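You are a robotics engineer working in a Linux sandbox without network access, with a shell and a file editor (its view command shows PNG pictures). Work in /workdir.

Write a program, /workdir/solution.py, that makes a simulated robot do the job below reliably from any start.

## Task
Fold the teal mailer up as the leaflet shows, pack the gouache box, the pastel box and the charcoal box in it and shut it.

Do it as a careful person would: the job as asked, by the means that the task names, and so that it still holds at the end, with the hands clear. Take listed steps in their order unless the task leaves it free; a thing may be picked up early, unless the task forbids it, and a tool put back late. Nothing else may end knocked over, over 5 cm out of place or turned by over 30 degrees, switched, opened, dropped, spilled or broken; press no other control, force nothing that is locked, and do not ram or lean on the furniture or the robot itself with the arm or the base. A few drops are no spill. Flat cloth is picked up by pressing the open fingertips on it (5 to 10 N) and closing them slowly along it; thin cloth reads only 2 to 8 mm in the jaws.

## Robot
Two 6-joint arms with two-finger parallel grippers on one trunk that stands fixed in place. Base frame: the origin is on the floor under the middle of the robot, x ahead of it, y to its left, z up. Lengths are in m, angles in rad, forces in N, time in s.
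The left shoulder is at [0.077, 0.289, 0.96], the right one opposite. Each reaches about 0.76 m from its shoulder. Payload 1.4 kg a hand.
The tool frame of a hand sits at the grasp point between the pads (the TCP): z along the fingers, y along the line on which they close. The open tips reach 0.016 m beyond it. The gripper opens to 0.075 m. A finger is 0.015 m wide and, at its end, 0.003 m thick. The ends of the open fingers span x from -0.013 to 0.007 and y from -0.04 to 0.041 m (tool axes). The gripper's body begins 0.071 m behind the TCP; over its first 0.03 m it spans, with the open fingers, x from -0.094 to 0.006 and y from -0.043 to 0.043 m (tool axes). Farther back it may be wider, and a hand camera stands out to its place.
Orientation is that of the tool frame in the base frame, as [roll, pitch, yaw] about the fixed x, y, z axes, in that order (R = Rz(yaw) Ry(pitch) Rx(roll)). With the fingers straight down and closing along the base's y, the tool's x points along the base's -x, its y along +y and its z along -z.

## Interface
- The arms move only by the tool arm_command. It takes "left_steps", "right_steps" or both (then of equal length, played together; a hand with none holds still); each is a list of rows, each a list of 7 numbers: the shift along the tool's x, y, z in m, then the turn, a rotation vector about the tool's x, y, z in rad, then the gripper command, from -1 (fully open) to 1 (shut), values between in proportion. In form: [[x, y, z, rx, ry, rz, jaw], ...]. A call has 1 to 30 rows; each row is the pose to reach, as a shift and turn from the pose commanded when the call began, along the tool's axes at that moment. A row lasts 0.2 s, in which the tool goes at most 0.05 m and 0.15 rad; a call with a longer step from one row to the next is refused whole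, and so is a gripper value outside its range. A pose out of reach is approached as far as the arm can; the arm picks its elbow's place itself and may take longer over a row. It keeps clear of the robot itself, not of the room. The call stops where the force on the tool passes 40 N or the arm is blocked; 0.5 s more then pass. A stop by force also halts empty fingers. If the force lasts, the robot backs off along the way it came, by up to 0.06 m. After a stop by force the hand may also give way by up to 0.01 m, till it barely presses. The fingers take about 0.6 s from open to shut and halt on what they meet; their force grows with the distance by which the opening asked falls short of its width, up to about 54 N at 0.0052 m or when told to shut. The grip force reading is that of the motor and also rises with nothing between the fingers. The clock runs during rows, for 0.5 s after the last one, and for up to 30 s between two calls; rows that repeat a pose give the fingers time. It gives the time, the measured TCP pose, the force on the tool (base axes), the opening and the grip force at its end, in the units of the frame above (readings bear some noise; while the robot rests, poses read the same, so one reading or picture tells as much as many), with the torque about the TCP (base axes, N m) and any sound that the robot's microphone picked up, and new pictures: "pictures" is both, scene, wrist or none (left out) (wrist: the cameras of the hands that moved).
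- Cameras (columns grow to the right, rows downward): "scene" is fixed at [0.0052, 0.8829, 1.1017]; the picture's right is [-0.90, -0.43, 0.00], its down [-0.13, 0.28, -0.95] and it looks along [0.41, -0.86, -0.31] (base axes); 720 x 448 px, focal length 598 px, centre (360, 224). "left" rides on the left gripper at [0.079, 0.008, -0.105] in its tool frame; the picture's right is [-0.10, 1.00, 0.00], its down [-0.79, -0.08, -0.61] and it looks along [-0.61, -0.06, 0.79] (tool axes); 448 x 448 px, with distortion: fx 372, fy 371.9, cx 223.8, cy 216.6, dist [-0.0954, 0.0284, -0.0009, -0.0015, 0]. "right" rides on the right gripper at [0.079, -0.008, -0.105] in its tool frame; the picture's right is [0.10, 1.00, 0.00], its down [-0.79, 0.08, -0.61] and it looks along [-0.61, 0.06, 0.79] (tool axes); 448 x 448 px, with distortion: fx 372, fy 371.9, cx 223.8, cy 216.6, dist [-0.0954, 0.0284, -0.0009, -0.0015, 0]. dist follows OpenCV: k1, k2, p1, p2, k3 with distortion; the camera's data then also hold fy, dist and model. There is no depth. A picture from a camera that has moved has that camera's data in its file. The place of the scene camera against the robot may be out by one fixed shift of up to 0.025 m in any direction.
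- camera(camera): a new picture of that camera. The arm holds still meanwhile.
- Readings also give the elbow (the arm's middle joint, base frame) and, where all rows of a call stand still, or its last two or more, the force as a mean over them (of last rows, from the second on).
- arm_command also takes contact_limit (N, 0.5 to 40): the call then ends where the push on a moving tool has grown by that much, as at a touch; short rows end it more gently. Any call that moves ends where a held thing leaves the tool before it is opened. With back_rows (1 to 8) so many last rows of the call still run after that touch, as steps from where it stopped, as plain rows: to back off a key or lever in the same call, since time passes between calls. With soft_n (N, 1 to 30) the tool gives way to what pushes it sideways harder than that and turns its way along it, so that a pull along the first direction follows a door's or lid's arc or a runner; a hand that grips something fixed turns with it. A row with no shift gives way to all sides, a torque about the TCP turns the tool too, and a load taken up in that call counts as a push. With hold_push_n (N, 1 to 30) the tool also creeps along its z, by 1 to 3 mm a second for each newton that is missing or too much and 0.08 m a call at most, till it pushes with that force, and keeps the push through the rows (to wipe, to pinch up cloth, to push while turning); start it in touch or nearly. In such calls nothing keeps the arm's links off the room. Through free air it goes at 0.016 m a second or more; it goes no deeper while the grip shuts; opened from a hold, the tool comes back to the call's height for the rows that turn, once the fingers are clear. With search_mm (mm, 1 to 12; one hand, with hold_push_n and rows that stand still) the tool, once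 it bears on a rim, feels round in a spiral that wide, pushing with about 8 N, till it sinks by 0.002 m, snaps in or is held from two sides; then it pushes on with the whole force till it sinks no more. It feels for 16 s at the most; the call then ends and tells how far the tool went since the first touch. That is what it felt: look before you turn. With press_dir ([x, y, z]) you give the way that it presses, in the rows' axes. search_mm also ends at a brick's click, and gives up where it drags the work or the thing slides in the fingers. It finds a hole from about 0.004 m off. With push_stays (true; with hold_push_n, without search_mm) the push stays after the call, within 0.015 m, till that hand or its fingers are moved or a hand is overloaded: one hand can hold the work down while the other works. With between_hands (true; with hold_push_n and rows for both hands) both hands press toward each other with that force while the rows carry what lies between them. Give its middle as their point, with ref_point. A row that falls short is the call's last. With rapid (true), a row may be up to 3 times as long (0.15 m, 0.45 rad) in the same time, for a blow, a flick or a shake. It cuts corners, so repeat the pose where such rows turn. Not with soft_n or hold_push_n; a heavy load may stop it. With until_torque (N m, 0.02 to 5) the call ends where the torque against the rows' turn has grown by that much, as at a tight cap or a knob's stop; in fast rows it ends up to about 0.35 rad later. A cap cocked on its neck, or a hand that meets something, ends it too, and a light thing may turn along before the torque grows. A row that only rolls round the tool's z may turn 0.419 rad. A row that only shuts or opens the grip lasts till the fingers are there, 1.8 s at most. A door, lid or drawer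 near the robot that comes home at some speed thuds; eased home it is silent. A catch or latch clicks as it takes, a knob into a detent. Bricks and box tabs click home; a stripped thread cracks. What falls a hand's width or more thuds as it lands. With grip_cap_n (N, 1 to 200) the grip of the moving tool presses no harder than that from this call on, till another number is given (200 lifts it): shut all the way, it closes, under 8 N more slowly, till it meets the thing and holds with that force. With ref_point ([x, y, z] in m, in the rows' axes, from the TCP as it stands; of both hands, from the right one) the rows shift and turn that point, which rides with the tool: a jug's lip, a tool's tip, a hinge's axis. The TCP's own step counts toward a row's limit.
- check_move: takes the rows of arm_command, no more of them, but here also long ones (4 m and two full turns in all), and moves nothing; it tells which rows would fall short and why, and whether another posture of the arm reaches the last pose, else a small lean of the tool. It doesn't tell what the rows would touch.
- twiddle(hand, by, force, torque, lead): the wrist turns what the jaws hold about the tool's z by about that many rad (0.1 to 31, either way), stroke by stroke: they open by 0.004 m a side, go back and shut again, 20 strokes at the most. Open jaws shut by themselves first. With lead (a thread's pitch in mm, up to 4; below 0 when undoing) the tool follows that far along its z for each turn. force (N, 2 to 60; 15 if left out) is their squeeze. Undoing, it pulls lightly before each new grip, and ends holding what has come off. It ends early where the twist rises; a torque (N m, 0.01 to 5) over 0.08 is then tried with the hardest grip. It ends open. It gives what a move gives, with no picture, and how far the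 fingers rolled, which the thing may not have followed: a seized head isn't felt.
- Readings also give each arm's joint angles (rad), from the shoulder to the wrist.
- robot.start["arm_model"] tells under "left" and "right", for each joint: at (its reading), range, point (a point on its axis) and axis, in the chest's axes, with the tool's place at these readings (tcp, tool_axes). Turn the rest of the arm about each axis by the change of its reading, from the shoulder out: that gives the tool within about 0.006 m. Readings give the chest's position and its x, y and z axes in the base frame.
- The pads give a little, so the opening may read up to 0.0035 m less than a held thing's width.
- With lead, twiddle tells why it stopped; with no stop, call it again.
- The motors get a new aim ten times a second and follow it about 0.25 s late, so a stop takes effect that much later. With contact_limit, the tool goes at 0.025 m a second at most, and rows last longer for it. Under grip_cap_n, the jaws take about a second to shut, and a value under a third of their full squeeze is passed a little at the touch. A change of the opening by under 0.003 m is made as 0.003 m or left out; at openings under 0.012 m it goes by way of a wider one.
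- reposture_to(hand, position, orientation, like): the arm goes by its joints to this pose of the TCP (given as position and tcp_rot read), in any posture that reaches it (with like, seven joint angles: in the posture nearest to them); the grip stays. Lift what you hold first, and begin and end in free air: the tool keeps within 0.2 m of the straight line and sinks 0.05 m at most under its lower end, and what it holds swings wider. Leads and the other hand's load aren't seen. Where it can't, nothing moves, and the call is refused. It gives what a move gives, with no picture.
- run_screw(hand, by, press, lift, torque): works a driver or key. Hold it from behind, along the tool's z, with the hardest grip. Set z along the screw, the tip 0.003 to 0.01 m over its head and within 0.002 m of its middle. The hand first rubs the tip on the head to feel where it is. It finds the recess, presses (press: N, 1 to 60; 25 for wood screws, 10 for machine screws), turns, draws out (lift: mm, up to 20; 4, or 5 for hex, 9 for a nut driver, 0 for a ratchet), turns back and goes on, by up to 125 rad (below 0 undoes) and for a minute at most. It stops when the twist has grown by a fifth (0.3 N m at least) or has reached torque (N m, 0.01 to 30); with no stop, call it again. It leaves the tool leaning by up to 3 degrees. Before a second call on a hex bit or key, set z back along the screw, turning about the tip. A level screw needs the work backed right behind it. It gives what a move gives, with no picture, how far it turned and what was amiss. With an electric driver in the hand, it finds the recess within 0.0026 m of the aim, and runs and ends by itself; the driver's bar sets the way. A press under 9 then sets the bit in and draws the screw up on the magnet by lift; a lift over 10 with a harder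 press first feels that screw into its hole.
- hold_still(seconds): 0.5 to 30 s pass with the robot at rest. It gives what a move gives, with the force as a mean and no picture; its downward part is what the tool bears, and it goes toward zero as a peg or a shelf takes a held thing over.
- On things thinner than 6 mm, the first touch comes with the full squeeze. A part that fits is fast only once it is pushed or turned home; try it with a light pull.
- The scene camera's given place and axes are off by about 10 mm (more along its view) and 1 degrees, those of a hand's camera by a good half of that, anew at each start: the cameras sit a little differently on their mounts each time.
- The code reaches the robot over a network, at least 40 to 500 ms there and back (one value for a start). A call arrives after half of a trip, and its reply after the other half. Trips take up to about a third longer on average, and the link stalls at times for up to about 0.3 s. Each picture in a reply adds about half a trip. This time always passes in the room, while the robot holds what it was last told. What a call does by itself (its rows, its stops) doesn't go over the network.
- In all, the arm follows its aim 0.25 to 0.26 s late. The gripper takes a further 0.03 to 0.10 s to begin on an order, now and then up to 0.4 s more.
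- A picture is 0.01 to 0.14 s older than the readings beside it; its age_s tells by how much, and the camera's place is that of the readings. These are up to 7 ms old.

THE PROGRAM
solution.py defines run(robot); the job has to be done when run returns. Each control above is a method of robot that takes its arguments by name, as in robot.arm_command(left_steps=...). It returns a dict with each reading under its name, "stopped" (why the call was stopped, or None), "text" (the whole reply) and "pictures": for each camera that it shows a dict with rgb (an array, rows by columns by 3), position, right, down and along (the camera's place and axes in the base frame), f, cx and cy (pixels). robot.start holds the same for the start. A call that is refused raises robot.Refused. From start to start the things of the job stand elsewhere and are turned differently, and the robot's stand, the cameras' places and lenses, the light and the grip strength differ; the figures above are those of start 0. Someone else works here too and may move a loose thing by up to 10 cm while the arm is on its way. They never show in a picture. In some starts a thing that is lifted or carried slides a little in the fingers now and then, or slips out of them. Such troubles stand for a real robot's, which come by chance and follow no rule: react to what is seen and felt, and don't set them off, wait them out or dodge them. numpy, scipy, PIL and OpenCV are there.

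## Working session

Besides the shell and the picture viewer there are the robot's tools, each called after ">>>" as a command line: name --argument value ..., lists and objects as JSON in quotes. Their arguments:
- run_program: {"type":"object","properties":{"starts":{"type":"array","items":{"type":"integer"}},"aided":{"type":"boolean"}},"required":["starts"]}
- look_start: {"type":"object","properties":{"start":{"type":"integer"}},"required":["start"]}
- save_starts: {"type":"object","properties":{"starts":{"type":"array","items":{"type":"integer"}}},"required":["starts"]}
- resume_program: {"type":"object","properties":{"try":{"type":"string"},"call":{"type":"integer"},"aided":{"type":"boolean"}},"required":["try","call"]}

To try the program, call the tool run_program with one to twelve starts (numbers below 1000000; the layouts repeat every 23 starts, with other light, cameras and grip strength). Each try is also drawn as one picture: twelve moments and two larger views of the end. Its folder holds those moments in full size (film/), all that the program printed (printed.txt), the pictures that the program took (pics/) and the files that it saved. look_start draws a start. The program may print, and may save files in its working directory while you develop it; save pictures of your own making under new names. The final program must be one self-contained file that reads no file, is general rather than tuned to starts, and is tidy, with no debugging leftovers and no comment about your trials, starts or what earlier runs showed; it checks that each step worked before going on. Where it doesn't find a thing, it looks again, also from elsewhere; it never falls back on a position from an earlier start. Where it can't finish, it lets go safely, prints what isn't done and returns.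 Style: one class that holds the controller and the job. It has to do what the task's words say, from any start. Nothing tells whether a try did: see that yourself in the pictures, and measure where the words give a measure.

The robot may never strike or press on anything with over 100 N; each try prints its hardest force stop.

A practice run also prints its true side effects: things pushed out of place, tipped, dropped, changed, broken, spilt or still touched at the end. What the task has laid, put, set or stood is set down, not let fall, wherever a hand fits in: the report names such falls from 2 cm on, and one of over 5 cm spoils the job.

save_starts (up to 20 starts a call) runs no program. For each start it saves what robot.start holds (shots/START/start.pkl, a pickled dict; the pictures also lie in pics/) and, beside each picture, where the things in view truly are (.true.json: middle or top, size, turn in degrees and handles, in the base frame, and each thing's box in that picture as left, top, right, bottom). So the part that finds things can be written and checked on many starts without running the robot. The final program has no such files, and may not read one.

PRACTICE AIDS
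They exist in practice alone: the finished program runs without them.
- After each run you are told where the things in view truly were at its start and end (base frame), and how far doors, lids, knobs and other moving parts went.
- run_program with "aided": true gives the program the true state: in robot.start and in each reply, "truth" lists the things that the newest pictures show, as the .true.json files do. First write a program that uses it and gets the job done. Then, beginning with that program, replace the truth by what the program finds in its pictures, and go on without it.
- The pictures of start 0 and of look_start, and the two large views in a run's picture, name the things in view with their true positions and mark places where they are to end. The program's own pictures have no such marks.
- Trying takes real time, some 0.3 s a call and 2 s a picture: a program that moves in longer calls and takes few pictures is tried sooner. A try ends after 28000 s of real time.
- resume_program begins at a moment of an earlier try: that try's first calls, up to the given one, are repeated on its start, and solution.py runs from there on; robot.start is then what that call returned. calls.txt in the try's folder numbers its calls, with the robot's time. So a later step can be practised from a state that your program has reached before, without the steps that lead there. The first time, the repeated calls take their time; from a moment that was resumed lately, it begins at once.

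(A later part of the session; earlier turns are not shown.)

```bash
cd /workdir && cat fin/30_view.py fin/32_things.py fin/40_keys.py
```

```text
# ---------------------------------------------------------------- pictures

def camera_terms(hand, p, R, place):
    """Matrix from an arm's error terms to the turn and shift of its camera."""
    terms = error_terms(hand, p, R)
    terms[3:] -= cross_matrix(place - p) @ terms[:3]
    terms[:3, 27:30] = terms[3:, 30:33] = R
    return terms


def make_view(hand, picture, p, R, opening, other_arm):
    """One picture of a hand's camera, with the pose that the hand read when it was taken."""
    rgb, place = np.asarray(picture["rgb"]), np.array(picture["position"], float)
    a, _, b = np.linalg.svd(np.array([picture["right"], picture["down"], picture["along"]], float).T)
    smooth = cv2.GaussianBlur(rgb.astype(np.float32), (0, 0), 0.7)
    light, tint = smooth.mean(2), (smooth[..., 1] + smooth[..., 2]) / 2 - smooth[..., 0]
    return SimpleNamespace(
        hand=hand, p=p, R=R, opening=opening, other_arm=other_arm, place=place, axes=a @ b,
        terms=camera_terms(hand, p, R, place), focal=np.array([picture["f"], picture.get("fy", picture["f"])], float),
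        centre=np.array([picture["cx"], picture["cy"]], float), dist=np.array(picture.get("dist", np.zeros(5)), float),
        size=np.array(light.shape[::-1]), rgb=smooth, light=light, tint=tint, teal=tint / (light + 10))


def view_from(view, p, R):
    """The same camera, without a picture, with its hand at another pose."""
    place = p + R @ view.R.T @ (view.place - view.p)
    return SimpleNamespace(**{**vars(view), "p": p, "R": R, "place": place, "axes": R @ view.R.T @ view.axes,
                              "terms": camera_terms(view.hand, p, R, place)})


def pixels(view, local):
    """Pixels of points given in the camera's axes, and whether they are in the picture."""
    z = np.maximum(local[..., 2], 1e-3)
    x, y = np.clip(local[..., 0] / z, -1.3, 1.3), np.clip(local[..., 1] / z, -1.3, 1.3)
    k1, k2, p1, p2, k3 = view.dist
    r = x * x + y * y
    gain = 1 + r * (k1 + r * (k2 + r * k3))
    px = np.stack([x * gain + 2 * p1 * x * y + p2 * (r + 2 * x * x),
                   y * gain + p1 * (r + 2 * y * y) + 2 * p2 * x * y], -1) * view.focal + view.centre
    return px, (local[..., 2] > 0.02) & (px > 2).all(-1) & (px < view.size - 3).all(-1)


def rays(view, px):
    """Directions of pixels in the camera's axes."""
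    K = np.array([[view.focal[0], 0, view.centre[0]], [0, view.focal[1], view.centre[1]], [0, 0, 1]])
    flat = cv2.undistortPoints(np.asarray(px, float).reshape(-1, 1, 2), K, view.dist).reshape(-1, 2)
    return unit(np.c_[flat, np.ones(len(flat))])


def behind_balls(directions, centres, radii):
    """Which looks from the origin meet one of the balls."""
    along = (directions @ centres.T).astype(np.float32)
    return ((along > 0) & (along ** 2 > (centres ** 2).sum(1) - radii ** 2)).any(1)


def sample(image, px):
    px = np.asarray(px, np.float32)
    return cv2.remap(image, px[..., 0], px[..., 1], cv2.INTER_LINEAR, borderMode=cv2.BORDER_REPLICATE)


def teal_edges(view, px, normal, reach):
    """Looks along each normal for the place where teal ends; gives which are in sight, which were found, how far off."""
    if not len(px):
        return np.zeros(0, bool), np.zeros(0, bool), np.zeros(0)
    span = float(np.ceil(reach.max()))
    steps = np.arange(-span - 3, span + 3.01, 0.5)
    lines = px[:, None] + normal[:, None] * steps[None, :, None]
    tint, teal, hidden = sample(view.tint, lines), sample(view.teal, lines), sample(view.hidden, lines) > 0.01
    hidden |= ((lines < 1) | (lines > view.size - 2)).any(-1)
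    offsets = steps[6:-6]
    fall = (tint[:, :-4] - tint[:, 4:])[:, 4:-4]
    beyond = np.minimum(np.minimum(teal[:, 8:-4], teal[:, 10:-2]), teal[:, 12:])
    fits = (teal[:, :-12] > 0.3) & (beyond < 0.6 * teal[:, :-12]) & ~hidden[:, :-12] & ~hidden[:, 12:]
    fits &= np.abs(offsets) <= reach[:, None]
    score = np.where(fits, fall / (np.abs(tint[:, :-12]) + 5), 0) * np.exp(-0.5 * (offsets / reach[:, None]) ** 2)
    rows, best = np.arange(len(px)), np.clip(score.argmax(1), 1, len(offsets) - 2)
    before, peak, after = fall[rows, best - 1], fall[rows, best], fall[rows, best + 1]
    found = (score[rows, best] > 0.17) & (peak > 4) & (peak >= before) & (peak >= after)
    free = ~hidden[:, np.abs(steps) <= 3].any(1)
    return free, found, offsets[best] + 0.25 * (after - before) / np.maximum(2 * peak - before - after, 1e-3)


def fingertip_pixel(image, guess, zoom=4):
    """The end of the dark finger that points up toward `guess` in a brightness image, or None."""
    x0, y0 = int(guess[0]) - 40, int(guess[1]) - 45
    patch = cv2.resize(image[y0:y0 + 110, x0:x0 + 80], None, fx=zoom, fy=zoom, interpolation=cv2.INTER_CUBIC)
    dark, bright = np.percentile(patch[80 * zoom:], 10), np.percentile(patch[:20 * zoom], 30)
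    if bright < dark + 12:
        return None
    _, labels = cv2.connectedComponents((patch < (dark + bright) / 2).astype(np.uint8))
    counts = np.bincount(labels[-1], minlength=2)[1:]
    if not counts.any():
        return None
    ys, xs = np.nonzero(labels == counts.argmax() + 1)
    end = ys < ys.min() + 2 * zoom
    if ys.min() < 2 * zoom or np.ptp(xs[end]) > 12 * zoom:
        return None
    return np.array([x0 + (xs[end].mean() + 0.5) / zoom - 0.5, y0 + ys.min() / zoom - 0.5])


def table_grid(step, height=TABLE_Z):
    """Points all over the place where the table may be; rows run along x, columns along y."""
    x, y = np.meshgrid(np.arange(-0.05, 1.0, step), np.arange(-0.75, 0.8, step), indexing="ij")
    return np.stack([x, y, np.full_like(x, height)], -1)


def match_blank(evidence, step):
    """Best place (row, column), turn and score of the flat blank in a map that is 1 for teal, -1 for not."""
    half, best = int(0.33 / step), (None, 0.0, -1.0)
    padded = cv2.copyMakeBorder(evidence.astype(np.float32), half, half, half, half, cv2.BORDER_CONSTANT)
    for yaw in np.arange(-180, 180, 4) * DEG:
        shape = np.zeros((2 * half + 1,) * 2, np.uint8)
        for panel in PANELS.values():
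            outline = (panel[3] @ Rz(yaw)[:2, :2].T)[:, ::-1] / step + half
            cv2.fillPoly(shape, [np.round(outline * 16).astype(np.int32)], 1, shift=4)
        template = 2.0 * shape - cv2.dilate(shape, np.ones((9, 9)))
        _, score, _, at = cv2.minMaxLoc(cv2.matchTemplate(padded, template.astype(np.float32), cv2.TM_CCORR))
        if score / shape.sum() > best[2]:
            best = (at[::-1], yaw, score / shape.sum())
    return best


# ---------------------------------------------------------------- the leaflet and the boxes

LEAFLET_LEAN, LEAFLET_WIDTH, LEAFLET_HEIGHT = 30 * DEG, 0.42, 0.3
LEAFLET_TO_EDGE = 0.36  # from the foot of the leaflet, whose stand is at the back of the table, to the front edge
PARAPET_TOP, PARAPET_LIP = 0.95, 0.02


def leaflet_marks():
    """Points on the leaflet, from the middle of its foot, with weights: plus on its drawings, minus between them."""
    drawn = [(a + da, b + db) for a in (-134, 0, 134) for b, wide in ((52, 30), (137, 12), (218, 14))
             for da in (-wide, wide) for db in (-10, 10)]
    bare = [(a, b) for a in (-200, -67, 67, 200) for b in (42, 62, 127, 147, 228)]
    bare += [(a, b) for a in (-134, 0, 134) for b in (10, 95, 182, 275)]
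    a, b = np.array(drawn + bare).T * MM
    weights = np.r_[np.full(len(drawn), 1 / len(drawn)), np.full(len(bare), -1 / len(bare))]
    return np.c_[a, b * math.sin(LEAFLET_LEAN), b * math.cos(LEAFLET_LEAN)], weights


SWATCHES = ((250, 225, 70), (245, 135, 55), (205, 40, 50), (135, 65, 150), (55, 110, 190), (60, 145, 70))
GREYS = tuple((60 + 25 * k, 60 + 25 * k, 70 + 24 * k) for k in range(6))
# Size (mm), colour, ink, the name's words with length and height, and the swatches: colours, pitch, height, place.
BOXES = {
    "gouache": ((85, 50, 17), (238, 231, 216), (60, 55, 55), ("GOUACHE", 62, 9.5), (SWATCHES, 10.9, 8.3, -15.8)),
    "pastel": ((100, 48, 17), (232, 145, 66), (85, 55, 40), ("SOFT PASTELS", 73, 8), (SWATCHES, 12.7, 8, -15.5)),
    "charcoal": ((125, 32, 16), (50, 52, 60), (205, 200, 195), ("CHARCOAL", 80, 10), (GREYS, 16, 5, -10.2)),
}


def opponents(rgb):
    """Brightness and two colour contrasts, on a log scale, so that light and colour cast only shift them."""
    logs = np.log(rgb.astype(np.float32) + 15)
    return logs @ np.array([[0.25, 1, 0], [0.25, -1, 0.8], [0.25, 0, -0.8]], np.float32)


def box_template(name, step):
    """The print on the top of a box, without its rim; rows run along its length."""
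    (length, width, _), colour, ink, (words, long, high), (swatches, pitch, height, place) = BOXES[name]
    rows, columns = (round((size - 5) * MM / step) for size in (length, width))
    a, b = np.meshgrid(*[(np.arange(6 * n) - (6 * n - 1) / 2) * step / MM / 6 for n in (rows, columns)], indexing="ij")
    image = np.zeros(a.shape + (3,), np.float32) + colour
    for k, swatch in enumerate(swatches):
        image[(np.abs(a - (k - 2.5) * pitch) < 0.45 * pitch) & (np.abs(b - place) < height / 2)] = swatch
    for text, long, high, place, bold in ((words, long, high, 0, 9), ("CARNEVAUX", 48 if width > 40 else 60, 5.5,
                                                                      0.31 * width, 4)):
        letters = cv2.putText(np.zeros((100, 600), np.uint8), text, (10, 70), cv2.FONT_HERSHEY_SIMPLEX, 2, 1, bold)
        x, y, w, h = cv2.boundingRect(letters)
        image[sample(letters, np.dstack([x + w * (0.5 + a / long), y + h * (0.5 - (b - place) / high)])) > 0] = ink
    image = cv2.GaussianBlur(image, (0, 0), max(0.5, 1.3 * MM / step) * 6)
    return opponents(cv2.resize(image, (columns, rows), interpolation=cv2.INTER_AREA))


def sharpened(image):
    return image - cv2.GaussianBlur(image, (0, 0), 3)


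def likeness(image, seen, template):
    """How like the template each part of an image is, in pattern and in contrast; 1 at the most."""
    pattern = template - template.mean((0, 1))
    count, (rows, columns) = template[..., 0].size, template.shape[:2]

    def sums(values):
        total = cv2.integral(values.astype(np.float64))
        return total[rows:, columns:] - total[:-rows, columns:] - total[rows:, :-columns] + total[:-rows, :-columns]

    shared = cv2.matchTemplate(image, pattern, cv2.TM_CCORR)
    spread = sums((image ** 2).sum(2)) - (sums(image) ** 2).sum(2) / count
    return np.where(sums(seen) > 0.85 * count, 2 * shared / (spread + (pattern ** 2).sum()), 0)


def box_block(name, place, level=0.0):
    size = np.array(BOXES[name][0]) * MM
    return Block(np.array([*place[:2], TABLE_Z + level * MM + size[2] / 2]), Rz(place[2]), size / 2)


# ---------------------------------------------------------------- how the hands fold
# Keys in the mailer's axes, from mm and degrees. Where there are two sides, they are those of the right one.

BENDING = 0.67  # the moment at which a crease yields, in N mm for each mm of its length
Path = namedtuple("Path", "come sweep leave")


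def point_on(name, flat, angles):
    """Where a point of the flat blank is at these crease angles."""
    R, t = panel_frames(angles)[name]
    return R @ flat + t / MM


def inward(name, angles):
    """The normal of a panel's inner face."""
    return panel_frames(angles)[name][0][:, 2]


def touching(name, flat, angles, R, newtons):
    """The key at which the shut fingers push on the outer face of a panel."""
    Q, t = panel_frames(angles)[name]
    k = key(point_on(name, (*flat, 0), angles), R, force=Q[:, 2] * newtons)
    balls, radii = (k.tip + (BALLS[:55] - TIP) @ R.T - t) @ Q, BALL_RADII[:55]
    beside = np.maximum((balls[:, :2] @ BORDERS[name][0].T - BORDERS[name][1]).max(-1), 0)
    depth = np.where(beside < radii, balls[:, 2] + np.sqrt(np.maximum(radii ** 2 - beside ** 2, 0)), -1)
    return k._replace(tip=k.tip - Q[:, 2] * depth.max())


def crease_pinch(name, z, roll, width, back=0, newtons=0, grip=False):
    """One fingertip behind the crease of the flat front wall or tuck, the other at its edge; rolling lifts the edge."""
    s, u, v = (1, -45, -57) if name == "front" else (-1, 0, 236)
    return key((u, v + s * back, z), hand_axes(0, 2, -s * roll), width, s, grip, -newtons * UP)


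def base_hold(z, newtons=0):
    return key((-25, -5, z), hand_axes(0, 0, -45), force=-newtons * UP)


def front_wall_path():
    def at(v, z, roll=55, force=(0, 0, 0)):
        return key((28, v, z), hand_axes(0, 0, roll), force=force)

    sweep = [at(-109, 18, force=2 * inward("front", {"front": 25})), at(-99, 33, force=3 * inward("front", {"front": 40}))]
    for a in range(55, 161, 15):
        newtons = BENDING * 190 / 52 + a / 40
        sweep.append(at(*point_on("front", (0, -111, -1.5), {"front": a})[1:], force=newtons * inward("front", {"front": a})))
    return Path([at(-145, 45), at(-145, 12), at(-145, 4), at(-116, 5)], sweep,
                [at(-30, 45, 65), at(-62, 58), at(-110, 62), at(-130, 90)])


def back_wall_path():
    def at(v, z, roll=-55, width=0, force=(0, 0, 0)):
        return key((0, v, z), hand_axes(0, 0, roll), width, -1, force=force)

    def on_wall(a, v=114, width=0, newtons=0):
        return at(*point_on("back", (0, v, -1.5), {"back": a})[1:], -55, width, newtons * inward("back", {"back": a}))

    come = [at(315, 60, -42), at(315, 12, -45), at(315, 5, -50), at(291, 6, -50),
            at(272, 46, -52), at(268, 48, width=45), at(118, 48, width=45)]
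    sweep = [on_wall(a, v, width, BENDING * 190 / (v - 59) + more) for a, v, width, more in (
        (48, 120, 45, 1.5), (60, 116, 45, 1.5), (75, 114, 45, 1.5), (90, 114, 45, 1.5), (105, 114, 20, 1.5),
        (120, 114, 0, 1.5), (134, 114, 0, 1.5), (146, 114, 0, 2.5), (153, 114, 0, 3.5), (156, 114, 0, 4.5))]
    return Path(come, sweep, [*map(on_wall, (140, 125, 110, 90, 70)), at(130, 60), at(190, 60)])


def back_ear_path(back):
    sweep = [touching("right back ear", (132, 92), {"back": back + give, "right back ear": a},
                      hand_axes(90, lean, roll), (a > 0) * BENDING * 62 / 40)
             for a, give, lean, roll in ((-15, -3, 30, 50), (15, 3, 30, 50), (40, 8, 32, 48), (65, 8, 35, 45),
                                         (88, 3, 38, 40), (108, -3, 42, 33), (128, -8, 45, 24), (148, -12, 45, 14))]
    return Path([shifted(sweep[0], 45, 5, 25), sweep[0]], sweep[1:],
                [shifted(sweep[6], 0, -5, 0), shifted(sweep[5], 0, -10, 5), shifted(sweep[4], 10, -15, 15),
                 shifted(sweep[3], 50, -35, 60)])


def front_ear_path():
    sweep = [touching("right front ear", (130, -94), {"front": 90, "right front ear": a}, hand_axes(90, 18, 20),
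                      min(max(a / 16, 0), 1) * BENDING * 62 / 38) for a in (-35, 5, 35, 60, 85, 105, 130, 155)]
    return Path([shifted(sweep[0], 20, 0, 60), sweep[0]], sweep[1:],
                [*(shifted(k, 0, 0, 0) for k in sweep[6:3:-1]), shifted(sweep[3], 10, 5, 0), shifted(sweep[3], 40, 0, 70)])


def lid_lean_path():
    """Bends the lid back, so that the side walls pass its wings."""
    def at(a, off=0, newtons=0):
        angles = {"back": 92, "lid": a}
        return key(point_on("lid", (30, 225, 3 + off), angles), hand_axes(90, 55), force=-newtons * inward("lid", angles))

    return Path([at(0, 30), at(0)], [at(-15, 0, 2), at(-33, 0, 3)], [at(-20), at(0, 30)])


def side_path():
    """From under the flap: raises the outer wall, and rolls the inner wall over it with the second finger."""
    sweep = []
    for outer, top, inner, width, lean, roll in (
            (20, 5, 5, 0, 8, 55), (35, 8, 8, 25, 8, 52), (50, 8, 8, 45, 10, 50), (70, 8, 8, 55, 14, 50),
            (88, 12, 10, 60, 18, 48), (90, 40, 12, 62, 20, 46), (90, 65, 12, 64, 22, 42), (90, 88, 12, 66, 22, 33),
            (90, 97, 25, 62, 22, 20), (90, 97, 43, 50, 22, 10), (90, 97, 60, 36, 22, 3)):
        angles = {"right outer": outer, "right top": top, "right inner": inner}
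        force = inward("right inner", angles) * min(top / 16, 1) * BENDING * 111 / 45
        sweep.append(key(point_on("right inner", (214, -5, -1.5), angles), hand_axes(90, lean, roll), width, 1, force=force))
    come = [key((u, -5, z), hand_axes(90, 8, 55), 0, 1) for u, z in ((262, 45), (262, 7), (226, 7), (213, 16))]
    return Path(come, sweep, [astride_side(28, 26, 88), astride_side(13, 28, 87), astride_side(13, 18, 92)])


def astride_side(z, width, u=94.5, grip=False):
    return key((u, -5, z), hand_axes(90, 22), width, grip=grip)


def on_side(z, newtons=0):
    """The flat of the fingers across the top of the side wall."""
    return key((82, -5, z), hand_axes(90, 8, 55), force=-newtons * UP)


def wing_path(lid):
    sweep = [touching("right wing", (133, 188), {"back": 90, "lid": lid + give, "right wing": a},
                      hand_axes(90, lean, roll), (a > 0) * BENDING * 105 / 46)
             for a, give, lean, roll in ((-22, 0, 22, 52), (15, 7, 25, 50), (45, 8, 30, 48), (75, 4, 35, 45),
                                         (100, -2, 40, 40), (122, -6, 44, 32), (142, -9, 46, 24), (160, -11, 46, 18))]
    return Path([shifted(sweep[0], 50, 0, 20), sweep[0]], sweep[1:],
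                [*(shifted(k, 0, 0, 0) for k in sweep[6:3:-1]), shifted(sweep[3], 10, 0, 0), shifted(sweep[3], 50, -10, 20)])


def tuck_path(lid, tuck):
    """Takes the tuck by its faces and bends it over, then brings the lid upright."""
    def at(lid, tuck, width, back=0, z=1.5):
        Q, t = panel_frames({"back": 90, "lid": lid, "tuck": tuck})["tuck"]
        along = unit((-1, -1, 0))
        return key(Q @ ((25, 275, z) - back * along) + t / MM, Q @ np.c_[np.cross(UP, along), UP, along], width,
                   grip=width == 3)

    aside = -35 * math.sin((45 - tuck) * DEG)
    come = [at(lid, 45, 70, 45, aside), at(lid, 45, 70, 0, aside), at(lid, 42, 40, 0, aside * 2 / 3),
            at(lid, 42, 20, 0, aside / 6), at(lid, 42, 3)]
    return Path(come, [at(lid - 2, 75, 3), at(-30, 95, 3), at(-35, 114, 3)],
                [at(-28, 90, 3), at(-15, 66, 3), at(0, 62, 3), at(14, 60, 3), at(2, 60, 3), at(2, 60, 30), at(2, 60, 30, 50)])


def shutting_path(lid, tuck):
    """One finger on the lid and one on the tuck steer the tuck behind the front wall; then the first presses it home."""
    def astride(lid, tuck, roll, width=None, effort=1.0):
        angles = {"back": 90, "lid": lid, "tuck": tuck}
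        on_tuck, corner = point_on("tuck", (0, 279, -0.5), angles), point_on("lid", (0, 241, -0.5), angles)
        across, normal = Rx(-roll * DEG)[:, 1], inward("lid", angles)
        width = width or (corner - on_tuck) @ normal / (across @ normal)
        force = effort * (2.6 * inward("tuck", angles) + 1.6 * (tuck > 90) * normal)
        return key(on_tuck + across * width / 2, hand_axes(180, 42, roll), width - 1, force=force)

    def on_lid(lid, roll, width, newtons, off=0):
        angles = {"back": 90, "lid": lid}
        return key(point_on("lid", (0, 205, -0.5 - off), angles), hand_axes(180, 42, roll), width, -1,
                   force=newtons * inward("lid", angles))

    start = astride(lid, tuck, 15, 52, 0)
    sweep = [astride(6, 78, 15, 50, 0.5)] + [astride(*step) for step in (
        (12, 95, 15), (22, 110, 8), (36, 112, -5), (48, 112, -16), (56, 112, -24), (63, 112, -31), (71, 112, -36))]
    return Path([shifted(start, 0, 0, 25), start], sweep,
                [on_lid(72, -25, 47, 3), on_lid(74, -10, 52, 3), on_lid(80, 12, 50, 4), on_lid(87, 12, 50, 6),
                 on_lid(92, 12, 50, 9), on_lid(90, 12, 50, 0, 60)])


def in_tray(z, width, lean=15):
    return key((0, 2, z), hand_axes(180, lean), width, grip=True)


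# Where a hand holds the mailer while the other one works on its right side: the key, and the wall that bears it.
HOLDS = {
    "front wall": (key((-55, -58, 40), hand_axes(0, 30), 3, grip=True), "front"),
    "front rim": (key((-52, -58, 46), hand_axes(0, 45), 3, grip=True), "front"),
    "back ear": (key((-95, 25, 35), hand_axes(90, 44), 3, grip=True), "back"),
    "side wall": (mirrored(astride_side(13, 10, grip=True)), "base"),
}


def for_side(side, keys):
    return list(keys) if side == "right" else [mirrored(k) for k in keys]


def both_sides(*names, angle=90):
    return {f"{side} {name}": angle for side in HANDS for name in names}


WALLS_UP = {"front": 90, "back": 80, "tuck": 14}
EARS_IN = {**WALLS_UP, "back": 90, "lid": -21, **both_sides("front ear", "back ear")}
TRAY = {**EARS_IN, **both_sides("outer", "top", "inner")}
READY = {**TRAY, "lid": 0, "tuck": 64, **both_sides("wing")}

# A stage of the job: a handy place for the mailer, its shape, and the keys that the hands go through together.
Stage = namedtuple("Stage", "place shape moves")


def stages():
    def keys(*paths):
        return [k for path in paths for k in path.come[:2] + path.sweep[::-2] + path.leave[-1:]]

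    def held(side, hold, work):
        k = HOLDS[hold][0]
        return [{OTHER[side]: for_side(side, [pressing(k, 15)]), side: for_side(side, work)},
                {OTHER[side]: for_side(side, [opened(shifted(k, 0, 0, 60), 40)])}]

    def pinches(name):
        return [crease_pinch(name, 3, roll, 68, newtons=24) for roll in (-3, 32)] + [crease_pinch(name, 40, -3, 75)]

    front, back, side = front_wall_path(), back_wall_path(), side_path()
    facing, ears = (0.44, 0.06, -90 * DEG), keys(back_ear_path(78), front_ear_path())
    sides = keys(side) + [astride_side(100, 30), on_side(70, 16)]
    return {
        "walls": Stage((0.385, 0.05, 5 * DEG), {}, [
            {"right": pinches("front")}, {"left": pinches("tuck")}, {"left": [base_hold(3, 20)], "right": keys(front)},
            {"right": front.sweep[-1:], "left": keys(back) + back.come[2:]}, *held("right", "front wall", [])]),
        "right ears": Stage(facing, WALLS_UP, held("right", "front wall", ears)),
        "left ears": Stage(facing, WALLS_UP, held("left", "front wall", ears) + held("right", "back ear", [])),
        "right side": Stage(facing, EARS_IN, held("right", "back ear", sides + keys(lid_lean_path()))),
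        "left side": Stage(facing, {**TRAY, "left outer": 0, "left top": 0, "left inner": 0}, held("left", "side wall", sides)),
        "packing": Stage(facing, TRAY, [{"right": [in_tray(7, 60), in_tray(110, 60)]}]),
        "left wing": Stage(facing, TRAY, held("left", "front rim", keys(wing_path(-21)))),
        "right wing": Stage(facing, TRAY, held("right", "front rim", keys(wing_path(-21)))),
        "tuck": Stage(facing, TRAY, held("right", "front rim", [k for part in tuck_path(-21, 14) for k in part[::2]])),
        "shutting": Stage((0.415, 0.02, -100 * DEG), READY, [{"right": keys(shutting_path(0, 64))}]),
    }


STAGES = stages()
```

```bash
cd /workdir && cat fin/42_push.py fin/50_state.py fin/52_move.py fin/54_see.py
```

```text
def push_options():
    """Where a fingertip may push the flat blank's rim: points, outward normals, and the blank's twist per metre."""
    middle, gyration, options = np.array([0, 0.052, 0]), 0.14, []
    spots = ((40, -125.5, -90), (80, -125.5, -90), (105, -123.5, -90), (149, -88, 0), (200, -55, -90), (238, -31, 0),
             (238, 31, 0), (200, 55, 90), (149, 88, 0), (144, 195, 0), (118, 222, 71), (82, 265, 0), (40, 300.5, 90),
             (5, 300.5, 90))
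    for u, v, facing in spots:
        for s in (1, -1):
            point, normal = np.array([s * u, v, 0]) * MM, Rz(facing * DEG)[:, 0] * (s, 1, 1)
            for slant in (-0.25, 0, 0.25):
                force = -Rz(slant) @ normal
                spin = np.cross(point - middle, force) / gyration ** 2
                way = np.linalg.norm(force + np.cross(spin, point - middle))
                options.append((point, normal, (force - np.cross(spin, middle) + spin) / way))
    return map(np.array, zip(*options))


PUSH_POINTS, PUSH_NORMALS, PUSH_TWISTS = push_options()
PUSH_STEPS = np.arange(0, 0.151, 0.015)


def pushed(place):
    """For each push and each length of it: where the blank gets to from a place, and where the fingertip is then."""
    angle = PUSH_TWISTS[:, 2:] * PUSH_STEPS
    chord = PUSH_STEPS * np.sinc(angle / (2 * math.pi))
    shift = (about(2, place[2] + angle / 2) @ (PUSH_TWISTS * (1, 1, 0))[:, None, :, None])[..., 0] * chord[..., None]
    places = place + shift + angle[..., None] * UP
    origins, axes = placed(places)
    touch = PUSH_POINTS[:, None] + PUSH_NORMALS[:, None] * np.where(PUSH_STEPS > 0, 0.001, 0.018)[:, None]
    return places, origins + (axes @ touch[..., None])[..., 0]


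def from_base(hand, points):
    """The distance of points from the foot of an arm, and their bearing in degrees."""
    x, y = points[..., 0] - BASE_X, points[..., 1] - SIDE[hand] * BASE_Y
    return np.hypot(x, y), np.degrees(np.arctan2(y, x))


def pusher(hand, twist, tips, newtons=0):
    """The shut fingers on the table, leaning as the reach asks and twisted about themselves by so many degrees."""
    distance, bearing = from_base(hand, tips)
    lean = np.interp(distance, (0.2, 0.3, 0.44, 0.52, 0.7), (-15, 2, 2, 22, 46))
    return key(tips / MM, hand_axes(bearing, lean) @ Rz(twist * DEG), force=-newtons * UP)


# How a box is taken: the hand's lean and roll (degrees), its offset along the box and its opening (mm).
Grasp = namedtuple("Grasp", "lean roll along opening")


def box_key(place, level, grasp, grip=False):
    """The key across a box that lies at a place, `level` mm above the table."""
    origin, axes = placed(place)
    R = hand_axes(np.degrees(place[..., 2]), grasp.lean, grasp.roll)
    return key(origin / MM + axes @ np.array([grasp.along, 0, level + 5]), R, grasp.opening, grip=grip)


def box_outline(name):
    """Points round the foot of a box, in its own axes."""
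    length, width, _ = BOXES[name][0]
    return np.array([(a * length, b * width, 0) for a in (-0.5, -0.25, 0, 0.25, 0.5) for b in (-0.5, 0.5)]) * MM


# ---------------------------------------------------------------- the controller and the job

# What is known is one Kalman state: both arms' errors, the mailer's pose and its crease angles.
ARM = {"left": slice(0, N_ERROR), "right": slice(N_ERROR, 2 * N_ERROR)}
POSE = slice(2 * N_ERROR, 2 * N_ERROR + 6)  # the mailer's x, y, lift, and its turns about x, y, z
PLACE = POSE.start + np.array([0, 1, 5])
ANGLE = {name: POSE.stop + i for i, name in enumerate(CREASES)}
N_STATE = POSE.stop + len(CREASES)
ANGLES = slice(POSE.stop, N_STATE)
SHOT_SPREAD = np.array([0.002] * 3 + [0.0006] * 3)  # the part of a camera's error that is new in each picture
LEVERS = np.r_[[2.0] * 3, [0.3] * 3, [0.06] * len(CREASES)]  # how much each part of the mailer's state matters
EAR_IN = 76  # degrees from which an ear does not hinder its side wall
BOX_LIKENESS = 0.62  # from which a box counts as seen
LEEWAY = 0.01  # that a box needs from the work
EDGE_UP = 6  # degrees from which a finger gets under a flap
AMPLE = 0.025  # room that is not worth adding to
SURVEY = {  # places (mm), headings and leans from which the hands see the whole table
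    "left": ((320, 300, 990, 100, -10), (400, 300, 1030, 40, 20), (240, 360, 1000, 0, 10), (260, 200, 990, 30, 15),
             (360, 200, 1000, -60, 10), (360, 100, 1030, -60, 20), (300, 100, 1000, -20, 35)),
    "right": ((280, -200, 990, -100, -10), (320, -200, 990, -60, 20), (280, -360, 1010, 20, 10),
              (400, -200, 1030, 0, 20), (400, -100, 1030, 20, 20), (360, -200, 1000, 60, 10), (300, -20, 990, 60, 15)),
}


class MailerJob:
    def __init__(self, robot):
        self.robot, self.reply = robot, dict(robot.start)
        self.x = np.r_[ERROR_MEAN, ERROR_MEAN, np.zeros(N_STATE - POSE.start)]
        self.P = np.diag(np.r_[ERROR_SPREAD, ERROR_SPREAD, np.full(N_STATE - POSE.start, 1e-4)] ** 2)
        self.command, self.aim = {}, {}
        for hand in HANDS:
            self.settle(hand)
        self.room = {"unknown": Block(np.array([0.5, 0, 0.5]), np.eye(3), np.array([1, 1, 0.44]))}
        self.boxes, self.last_view, self.random = {}, {}, np.random.default_rng(1)
        self.places, self.holds, self.clicks = {}, {}, 0
        self.beneath, self.handled, self.parked, self.packed = {}, [], [], []
        self.finished, self.locks = [], {"left": 0, "right": 0}

    # ------------------------------------------------------------ what is known

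    def assume(self, index, value, spread):
        self.x[index] = value
        self.P[index, :] = self.P[:, index] = 0
        self.P[index, index] = np.square(spread)

    def doubt(self, shift, turn_degrees, creases=0.0):
        """Allows for the mailer having slid and turned, and for its creases having given way, by about so much."""
        spread = np.r_[shift, shift, 0, 0, 0, turn_degrees * DEG, np.full(len(CREASES), creases * DEG)]
        self.P[POSE.start:, POSE.start:] += np.diag(spread ** 2)

    def expect(self, angles, spread):
        for name, degrees in angles.items():
            self.assume(ANGLE[name], degrees * DEG, spread * DEG)

    def angle(self, name):
        return self.x[ANGLE[name]] / DEG

    def mailer(self, x=None):
        """The mailer's origin and axes in the base frame."""
        px, py, lift, roll, pitch, yaw = (self.x if x is None else x)[POSE]
        return np.array([px, py, TABLE_Z + lift]), turn((roll, pitch, 0)) @ Rz(yaw)

    def true_pose(self, hand, p, R):
        error = error_terms(hand, p, R) @ self.x[ARM[hand]]
        return p + error[3:], turn(error[:3]) @ R

    def pose_to_read(self, hand, p, R):
        """The pose that a hand reads when it truly is at p, R."""
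        read_p, read_R = p, R
        for _ in range(3):
            error = error_terms(hand, read_p, read_R) @ self.x[ARM[hand]]
            read_p, read_R = p - error[..., 3:], turn(-error[..., :3]) @ R
        return read_p, read_R

    def camera(self, view, x=None, shot=0.0):
        error = view.terms @ (self.x if x is None else x)[ARM[view.hand]] + shot
        return view.place + error[3:], turn(error[:3]) @ view.axes

    # ------------------------------------------------------------ moving the hands

    def call(self, control, **arguments):
        reply = getattr(self.robot, control)(**arguments)
        self.reply.update(reply)
        self.clicks += str(reply.get("heard", "")).count("click")
        return reply

    def wait(self, seconds):
        self.call("hold_still", seconds=seconds)

    def read(self, hand):
        R = Rotation.from_euler("xyz", self.reply[hand + "_tcp_rot"]).as_matrix()
        return np.array(self.reply[hand + "_position"]), R

    def width(self, hand):
        return self.reply[hand + "_gripper_width"]

    def where(self, hand):
        """The key at which a hand truly is."""
        p, R = self.true_pose(hand, *self.read(hand))
        return Key(p + R @ TIP, R, self.width(hand), hand in self.aim and self.aim[hand].grip, np.zeros(3))

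    def settle(self, hand):
        """Takes the place where a hand has come to rest as its aim."""
        self.command[hand], self.aim[hand] = self.read(hand), self.where(hand)

    def order(self, hand, k):
        """The pose to command for a key, and the joints' room there; soft joints are sent on by what its force bends."""
        p, R = self.pose_to_read(hand, k.tip - k.R @ TIP, k.R)
        q, room = solve_arm(hand, p, R)
        if k.force.any():
            points, axes, _, _ = chain(hand, q)
            torque = (np.cross(axes, (p + R @ TIP)[..., None, :] - points) * k.force[..., None, :]).sum(-1)
            p, R = chain(hand, q + torque / STIFFNESS)[2:]
            room = np.minimum(room, solve_arm(hand, p, R)[1])
        return p, R, room

    def orders(self, hand, keys):
        """Keys with their poses, led in from the pose now commanded in steps that the robot accepts."""
        rows, (p0, R0) = [], self.command[hand]
        for k in keys:
            p1, R1, room = self.order(hand, k)
            if room < -0.02:
                raise RuntimeError(f"the {hand} hand cannot reach its aim")
            spin = turn_vector(R0.T @ R1)
            count = 1 + int(max(np.linalg.norm(p1 - p0) / 0.047, np.linalg.norm(spin) / 0.143))
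            rows += [(k, p0 + (p1 - p0) * t, R0 @ turn(spin * t)) for t in np.arange(1, count + 1) / count]
            p0, R0 = p1, R1
        return rows

    def play(self, hand, keys, **options):
        """Takes a hand through keys, one a row, and raises an error if it is stopped."""
        rows, restarts = self.orders(hand, keys), 0
        while rows:
            p0, R0 = self.command[hand]
            steps = {hand + "_steps": []}
            for k, p, R in rows[:30]:
                spin, jaw = turn_vector(R0.T @ R), 1.0 if k.grip else 1 - 2 * max(k.width, 1.1 * MM) / OPENING
                if np.linalg.norm(spin) > 1.6:
                    break
                steps[hand + "_steps"].append([*map(float, R0.T @ (p - p0)), *map(float, spin), max(float(jaw), -1.0)])
            count = len(steps[hand + "_steps"])
            reply = self.call("arm_command", **steps, **options)
            self.aim[hand], self.command[hand] = rows[count - 1][0], rows[count - 1][1:]
            stopped = reply["stopped"] or ""
            if "held thing left" in stopped and restarts < 9:
                # The robot takes card that slides along a finger for a thing that is lost.
                row, restarts = int(stopped.split("row ")[1].split()[0]), restarts + 1
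                self.command = {h: self.read(h) for h in HANDS}
                if self.aim[OTHER[hand]].force.any():
                    self.play(OTHER[hand], [self.aim[OTHER[hand]]])
                rows = self.orders(hand, [k for k, _, _ in rows[row - 1:]])
            elif stopped or any("reach" in name for name in reply):
                for h in HANDS if stopped else (hand,):
                    self.settle(h)
                raise RuntimeError(f"the {hand} hand was stopped: {stopped or 'out of reach'}")
            else:
                rows = rows[count:]

    def move(self, hand, *keys, speed=0.12, spin=0.55, hold=0, exact=False, **options):
        """Goes straight from key to key; with `exact`, it then makes up for what friction has left over."""
        a, rows = self.aim[hand], []
        for b in keys:
            twist = turn_vector(a.R.T @ b.R)
            seconds = max(np.linalg.norm(b.tip - a.tip) / speed, np.linalg.norm(twist) / spin,
                          np.linalg.norm(b.force - a.force) / 25, 0.01)
            count = math.ceil(5 * seconds)
            for t in np.arange(1, count + 1) / count:
                width = b.width if a.grip else a.width + (b.width - a.width) * t
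                rows.append(Key(a.tip + (b.tip - a.tip) * t, a.R @ turn(twist * t), width, b.grip,
                                a.force + (b.force - a.force) * t))
            a = b
        self.play(hand, rows + rows[-1:] * hold, **options)
        miss = a.tip - self.where(hand).tip
        if exact and 2 * MM < np.linalg.norm(miss) < 10 * MM:
            self.move(hand, a._replace(tip=a.tip + miss), speed=0.05)

    def trace(self, hand, keys, speed=0.06):
        """Goes through keys against a load, adding the force that makes up for each step's lag."""
        extra = np.zeros(3)
        for k in keys:
            self.move(hand, k._replace(force=k.force + extra), speed=speed)
            lag = k.tip - self.where(hand).tip
            extra = np.clip(extra + 0.7 * stiffness_at(hand, joints_at(hand, k)[0], k.tip) @ lag, -12, 12)

    def clearance(self, hand, q, opening, load=None):
        """How much room an arm, and a load that it holds (balls in tool axes), has at these postures."""
        balls, radii = body_balls(hand, q, opening), BODY_RADII
        gap = (block_gap(PLATFORM, balls) - radii)[..., :-3].min(-1) - 0.01
        if load is not None:
            p, R = chain(hand, q)[2:]
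            balls = np.concatenate([balls, p[..., None, :] + load[:, :3] @ transposed(R)], -2)
            radii = np.r_[radii, load[:, 3]]
        gaps = balls[..., 2] - TABLE_Z - 0.02
        origin, axes = self.mailer()
        for name, (R, t) in panel_frames(self.x[ANGLES]).items():
            gaps = np.minimum(gaps, panel_gap(name, ((balls - origin) @ axes - t) @ R))
        for block in (*self.room.values(), *map(self.block_of, self.boxes)):
            gaps = np.minimum(gaps, block_gap(block, balls))
        gaps = np.minimum(gaps, least_gaps(balls, 0.015, self.arm_balls(OTHER[hand])[12:], BODY_RADII[12:]))
        return np.minimum(gap, (gaps - radii).min(-1))

    def arm_balls(self, hand):
        k = self.where(hand)
        return body_balls(hand, joints_at(hand, k)[0], k.width)

    def route(self, hand, start, goal, opening, load):
        """Postures between which an arm goes straight, by its joints, through free air."""
        weight, ends = np.array([0.4, 0.4, 0.35, 0.25, 0.2, 0.1]), np.array([start, goal])
        tight = self.clearance(hand, ends, opening, load) - 0.003

        def apart(a, b):
            return np.linalg.norm((a - b) * weight, axis=-1)

        def free(a, b):
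            path = np.linspace(a, b, 2 + int(apart(a, b) / 0.015))
            needed = np.minimum((tight + 0.15 * apart(path[:, None], ends)).min(1), 0.025)
            return (self.clearance(hand, path, opening, load) >= needed).all()

        way, trees, random = [start, goal], ([[start]], [[goal]]), np.random.default_rng(1)
        for n in range(0 if free(start, goal) else 900):
            tree, other = trees[n % 2], trees[1 - n % 2]
            q = tree[random.integers(len(tree))][-1]
            q = q + random.normal(size=6) * 0.05 / weight + (other[0][0] - q) * random.uniform(0, 0.4)
            q = np.clip(q, Q_LOW + 0.15, Q_HIGH - 0.15)
            near, far = (min(branches, key=lambda branch: apart(branch[-1], q)) for branches in (tree, other))
            if free(near[-1], q):
                tree.append(near + [q])
                if free(far[-1], q):
                    way = (tree[-1] + far[::-1])[::1 - 2 * (n % 2)]
                    break
            if n == 899:
                raise NoWay(f"the {hand} hand finds no free way")
        short, i = [start], 0
        while i < len(way) - 1:
            i = next(j for j in range(len(way) - 1, i, -1) if j == i + 1 or free(way[i], way[j]))
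            short.append(way[i])
        return short

    def travel(self, hand, goal, load=None):
        """Takes a hand to a key by a free way."""
        now = self.aim[hand]
        way = self.route(hand, joints_at(hand, now)[0], joints_at(hand, goal)[0], max(goal.width, now.width), load)
        rows = []
        for a, b in zip(way, way[1:]):
            p, R = chain(hand, np.linspace(a, b, 21))[2:]
            spins = turn_vector(transposed(R[:-1]) @ R[1:])
            count = 1 + int(20 * max(np.linalg.norm(np.diff(p, axis=0), axis=1).max() / 0.035,
                                     np.linalg.norm(spins, axis=1).max() / 0.125))
            places = zip(*chain(hand, np.linspace(a, b, count + 1)[1:])[2:])
            rows += [goal._replace(tip=p + R @ TIP, R=R) for p, R in places]
        self.play(hand, rows)

    def park(self, hand):
        rest = key((250, 300 * SIDE[hand], 990), hand_axes(0, 10), 75)
        if np.linalg.norm(self.aim[hand].tip - rest.tip) > 0.01:
            self.travel(hand, rest)

    # ------------------------------------------------------------ looking

    def snap(self, hand):
        picture = self.call("camera", camera=hand)["pictures"][hand]
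        view = make_view(hand, picture, *self.read(hand), self.width(hand), self.arm_balls(OTHER[hand]))
        self.mask_arms(view)
        self.last_view[hand] = view
        return view

    def behind_arms(self, view, px):
        """Which pixels the hand itself or the other arm covers."""
        eye, eye_axes = self.camera(view)
        p, R = self.true_pose(view.hand, view.p, view.R)
        own = p + (BALLS + BALL_TRAVEL * view.opening)[:-7] @ R.T
        doubt = 2 * math.sqrt(self.P.diagonal()[ARM[view.hand]][-2])
        radii = np.r_[BALL_RADII[:-7] + np.clip(doubt, 0.002, 0.005), BODY_RADII + 0.008]
        covered = behind_balls(rays(view, px), (np.r_[own, view.other_arm] - eye) @ eye_axes, radii)
        return covered.reshape(px.shape[:-1]) | (px[..., 1] > 0.84 * view.size[1])

    def mask_arms(self, view):
        grid = np.stack(np.meshgrid(*[(np.arange(n // 3) + 0.5) * n / (n // 3) for n in view.size]), -1)
        covered = cv2.morphologyEx(self.behind_arms(view, grid).astype(np.uint8), cv2.MORPH_CLOSE, np.ones((7, 7)))
        view.hidden = cv2.resize(covered.astype(np.float32), tuple(map(int, view.size)))

    def rectify(self, view, image, points):
        """What an image of a view shows at a grid of points, and where it shows them at all."""
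        eye, eye_axes = self.camera(view)
        px, seen = pixels(view, (points - eye) @ eye_axes)
        return sample(image, px), seen & (sample(view.hidden, px) < 0.01)

    def find_blank(self, views):
        """Searches the whole table for the flat blank."""
        step = 5 * MM
        grid, votes, count = table_grid(step), 0.0, 0.0
        for view in views:
            teal, seen = self.rectify(view, view.teal, grid)
            votes, count = votes + seen * np.clip((teal - 0.3) * 10, -1, 1), count + seen
        at, yaw, score = match_blank(votes / np.maximum(count, 1), step)
        return np.array([*grid[at][:2], yaw]), score

    def see_fingertip(self, view, tip, pixel):
        """Learns the camera's seat from the pixel at which it shows a point that is fixed to the tool."""
        seat = slice(ARM[view.hand].start + 27, ARM[view.hand].stop)
        place, axes = view.R.T @ (view.place - view.p), view.R.T @ view.axes

        def pixel_at(s):
            return pixels(view, (tip - place - s[3:]) @ (turn(s[:3]) @ axes))[0]

        now = pixel_at(self.x[seat])
        H = np.zeros((2, N_STATE))
        H[:, seat] = np.array([pixel_at(self.x[seat] + 1e-5 * e) - now for e in np.eye(6)]).T / 1e-5
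        gain = self.P @ H.T @ np.linalg.inv(H @ self.P @ H.T + np.eye(2) * 0.6 ** 2)
        self.x = self.x + gain @ (pixel - now)
        self.P = self.P - gain @ H @ self.P

    def see_fingertips(self, views):
        """Finds both open fingertips in the mean of a camera's pictures, where all else is blurred."""
        view, image = views[-1], np.mean([view.light for view in views], 0)
        for side in (-1, 1):
            tip = TIP + (0, side * 0.039, 0)
            pixel = fingertip_pixel(image, pixels(view, (view.p + view.R @ tip - view.place) @ view.axes)[0])
            if pixel is not None:
                self.see_fingertip(view, tip, pixel)
```

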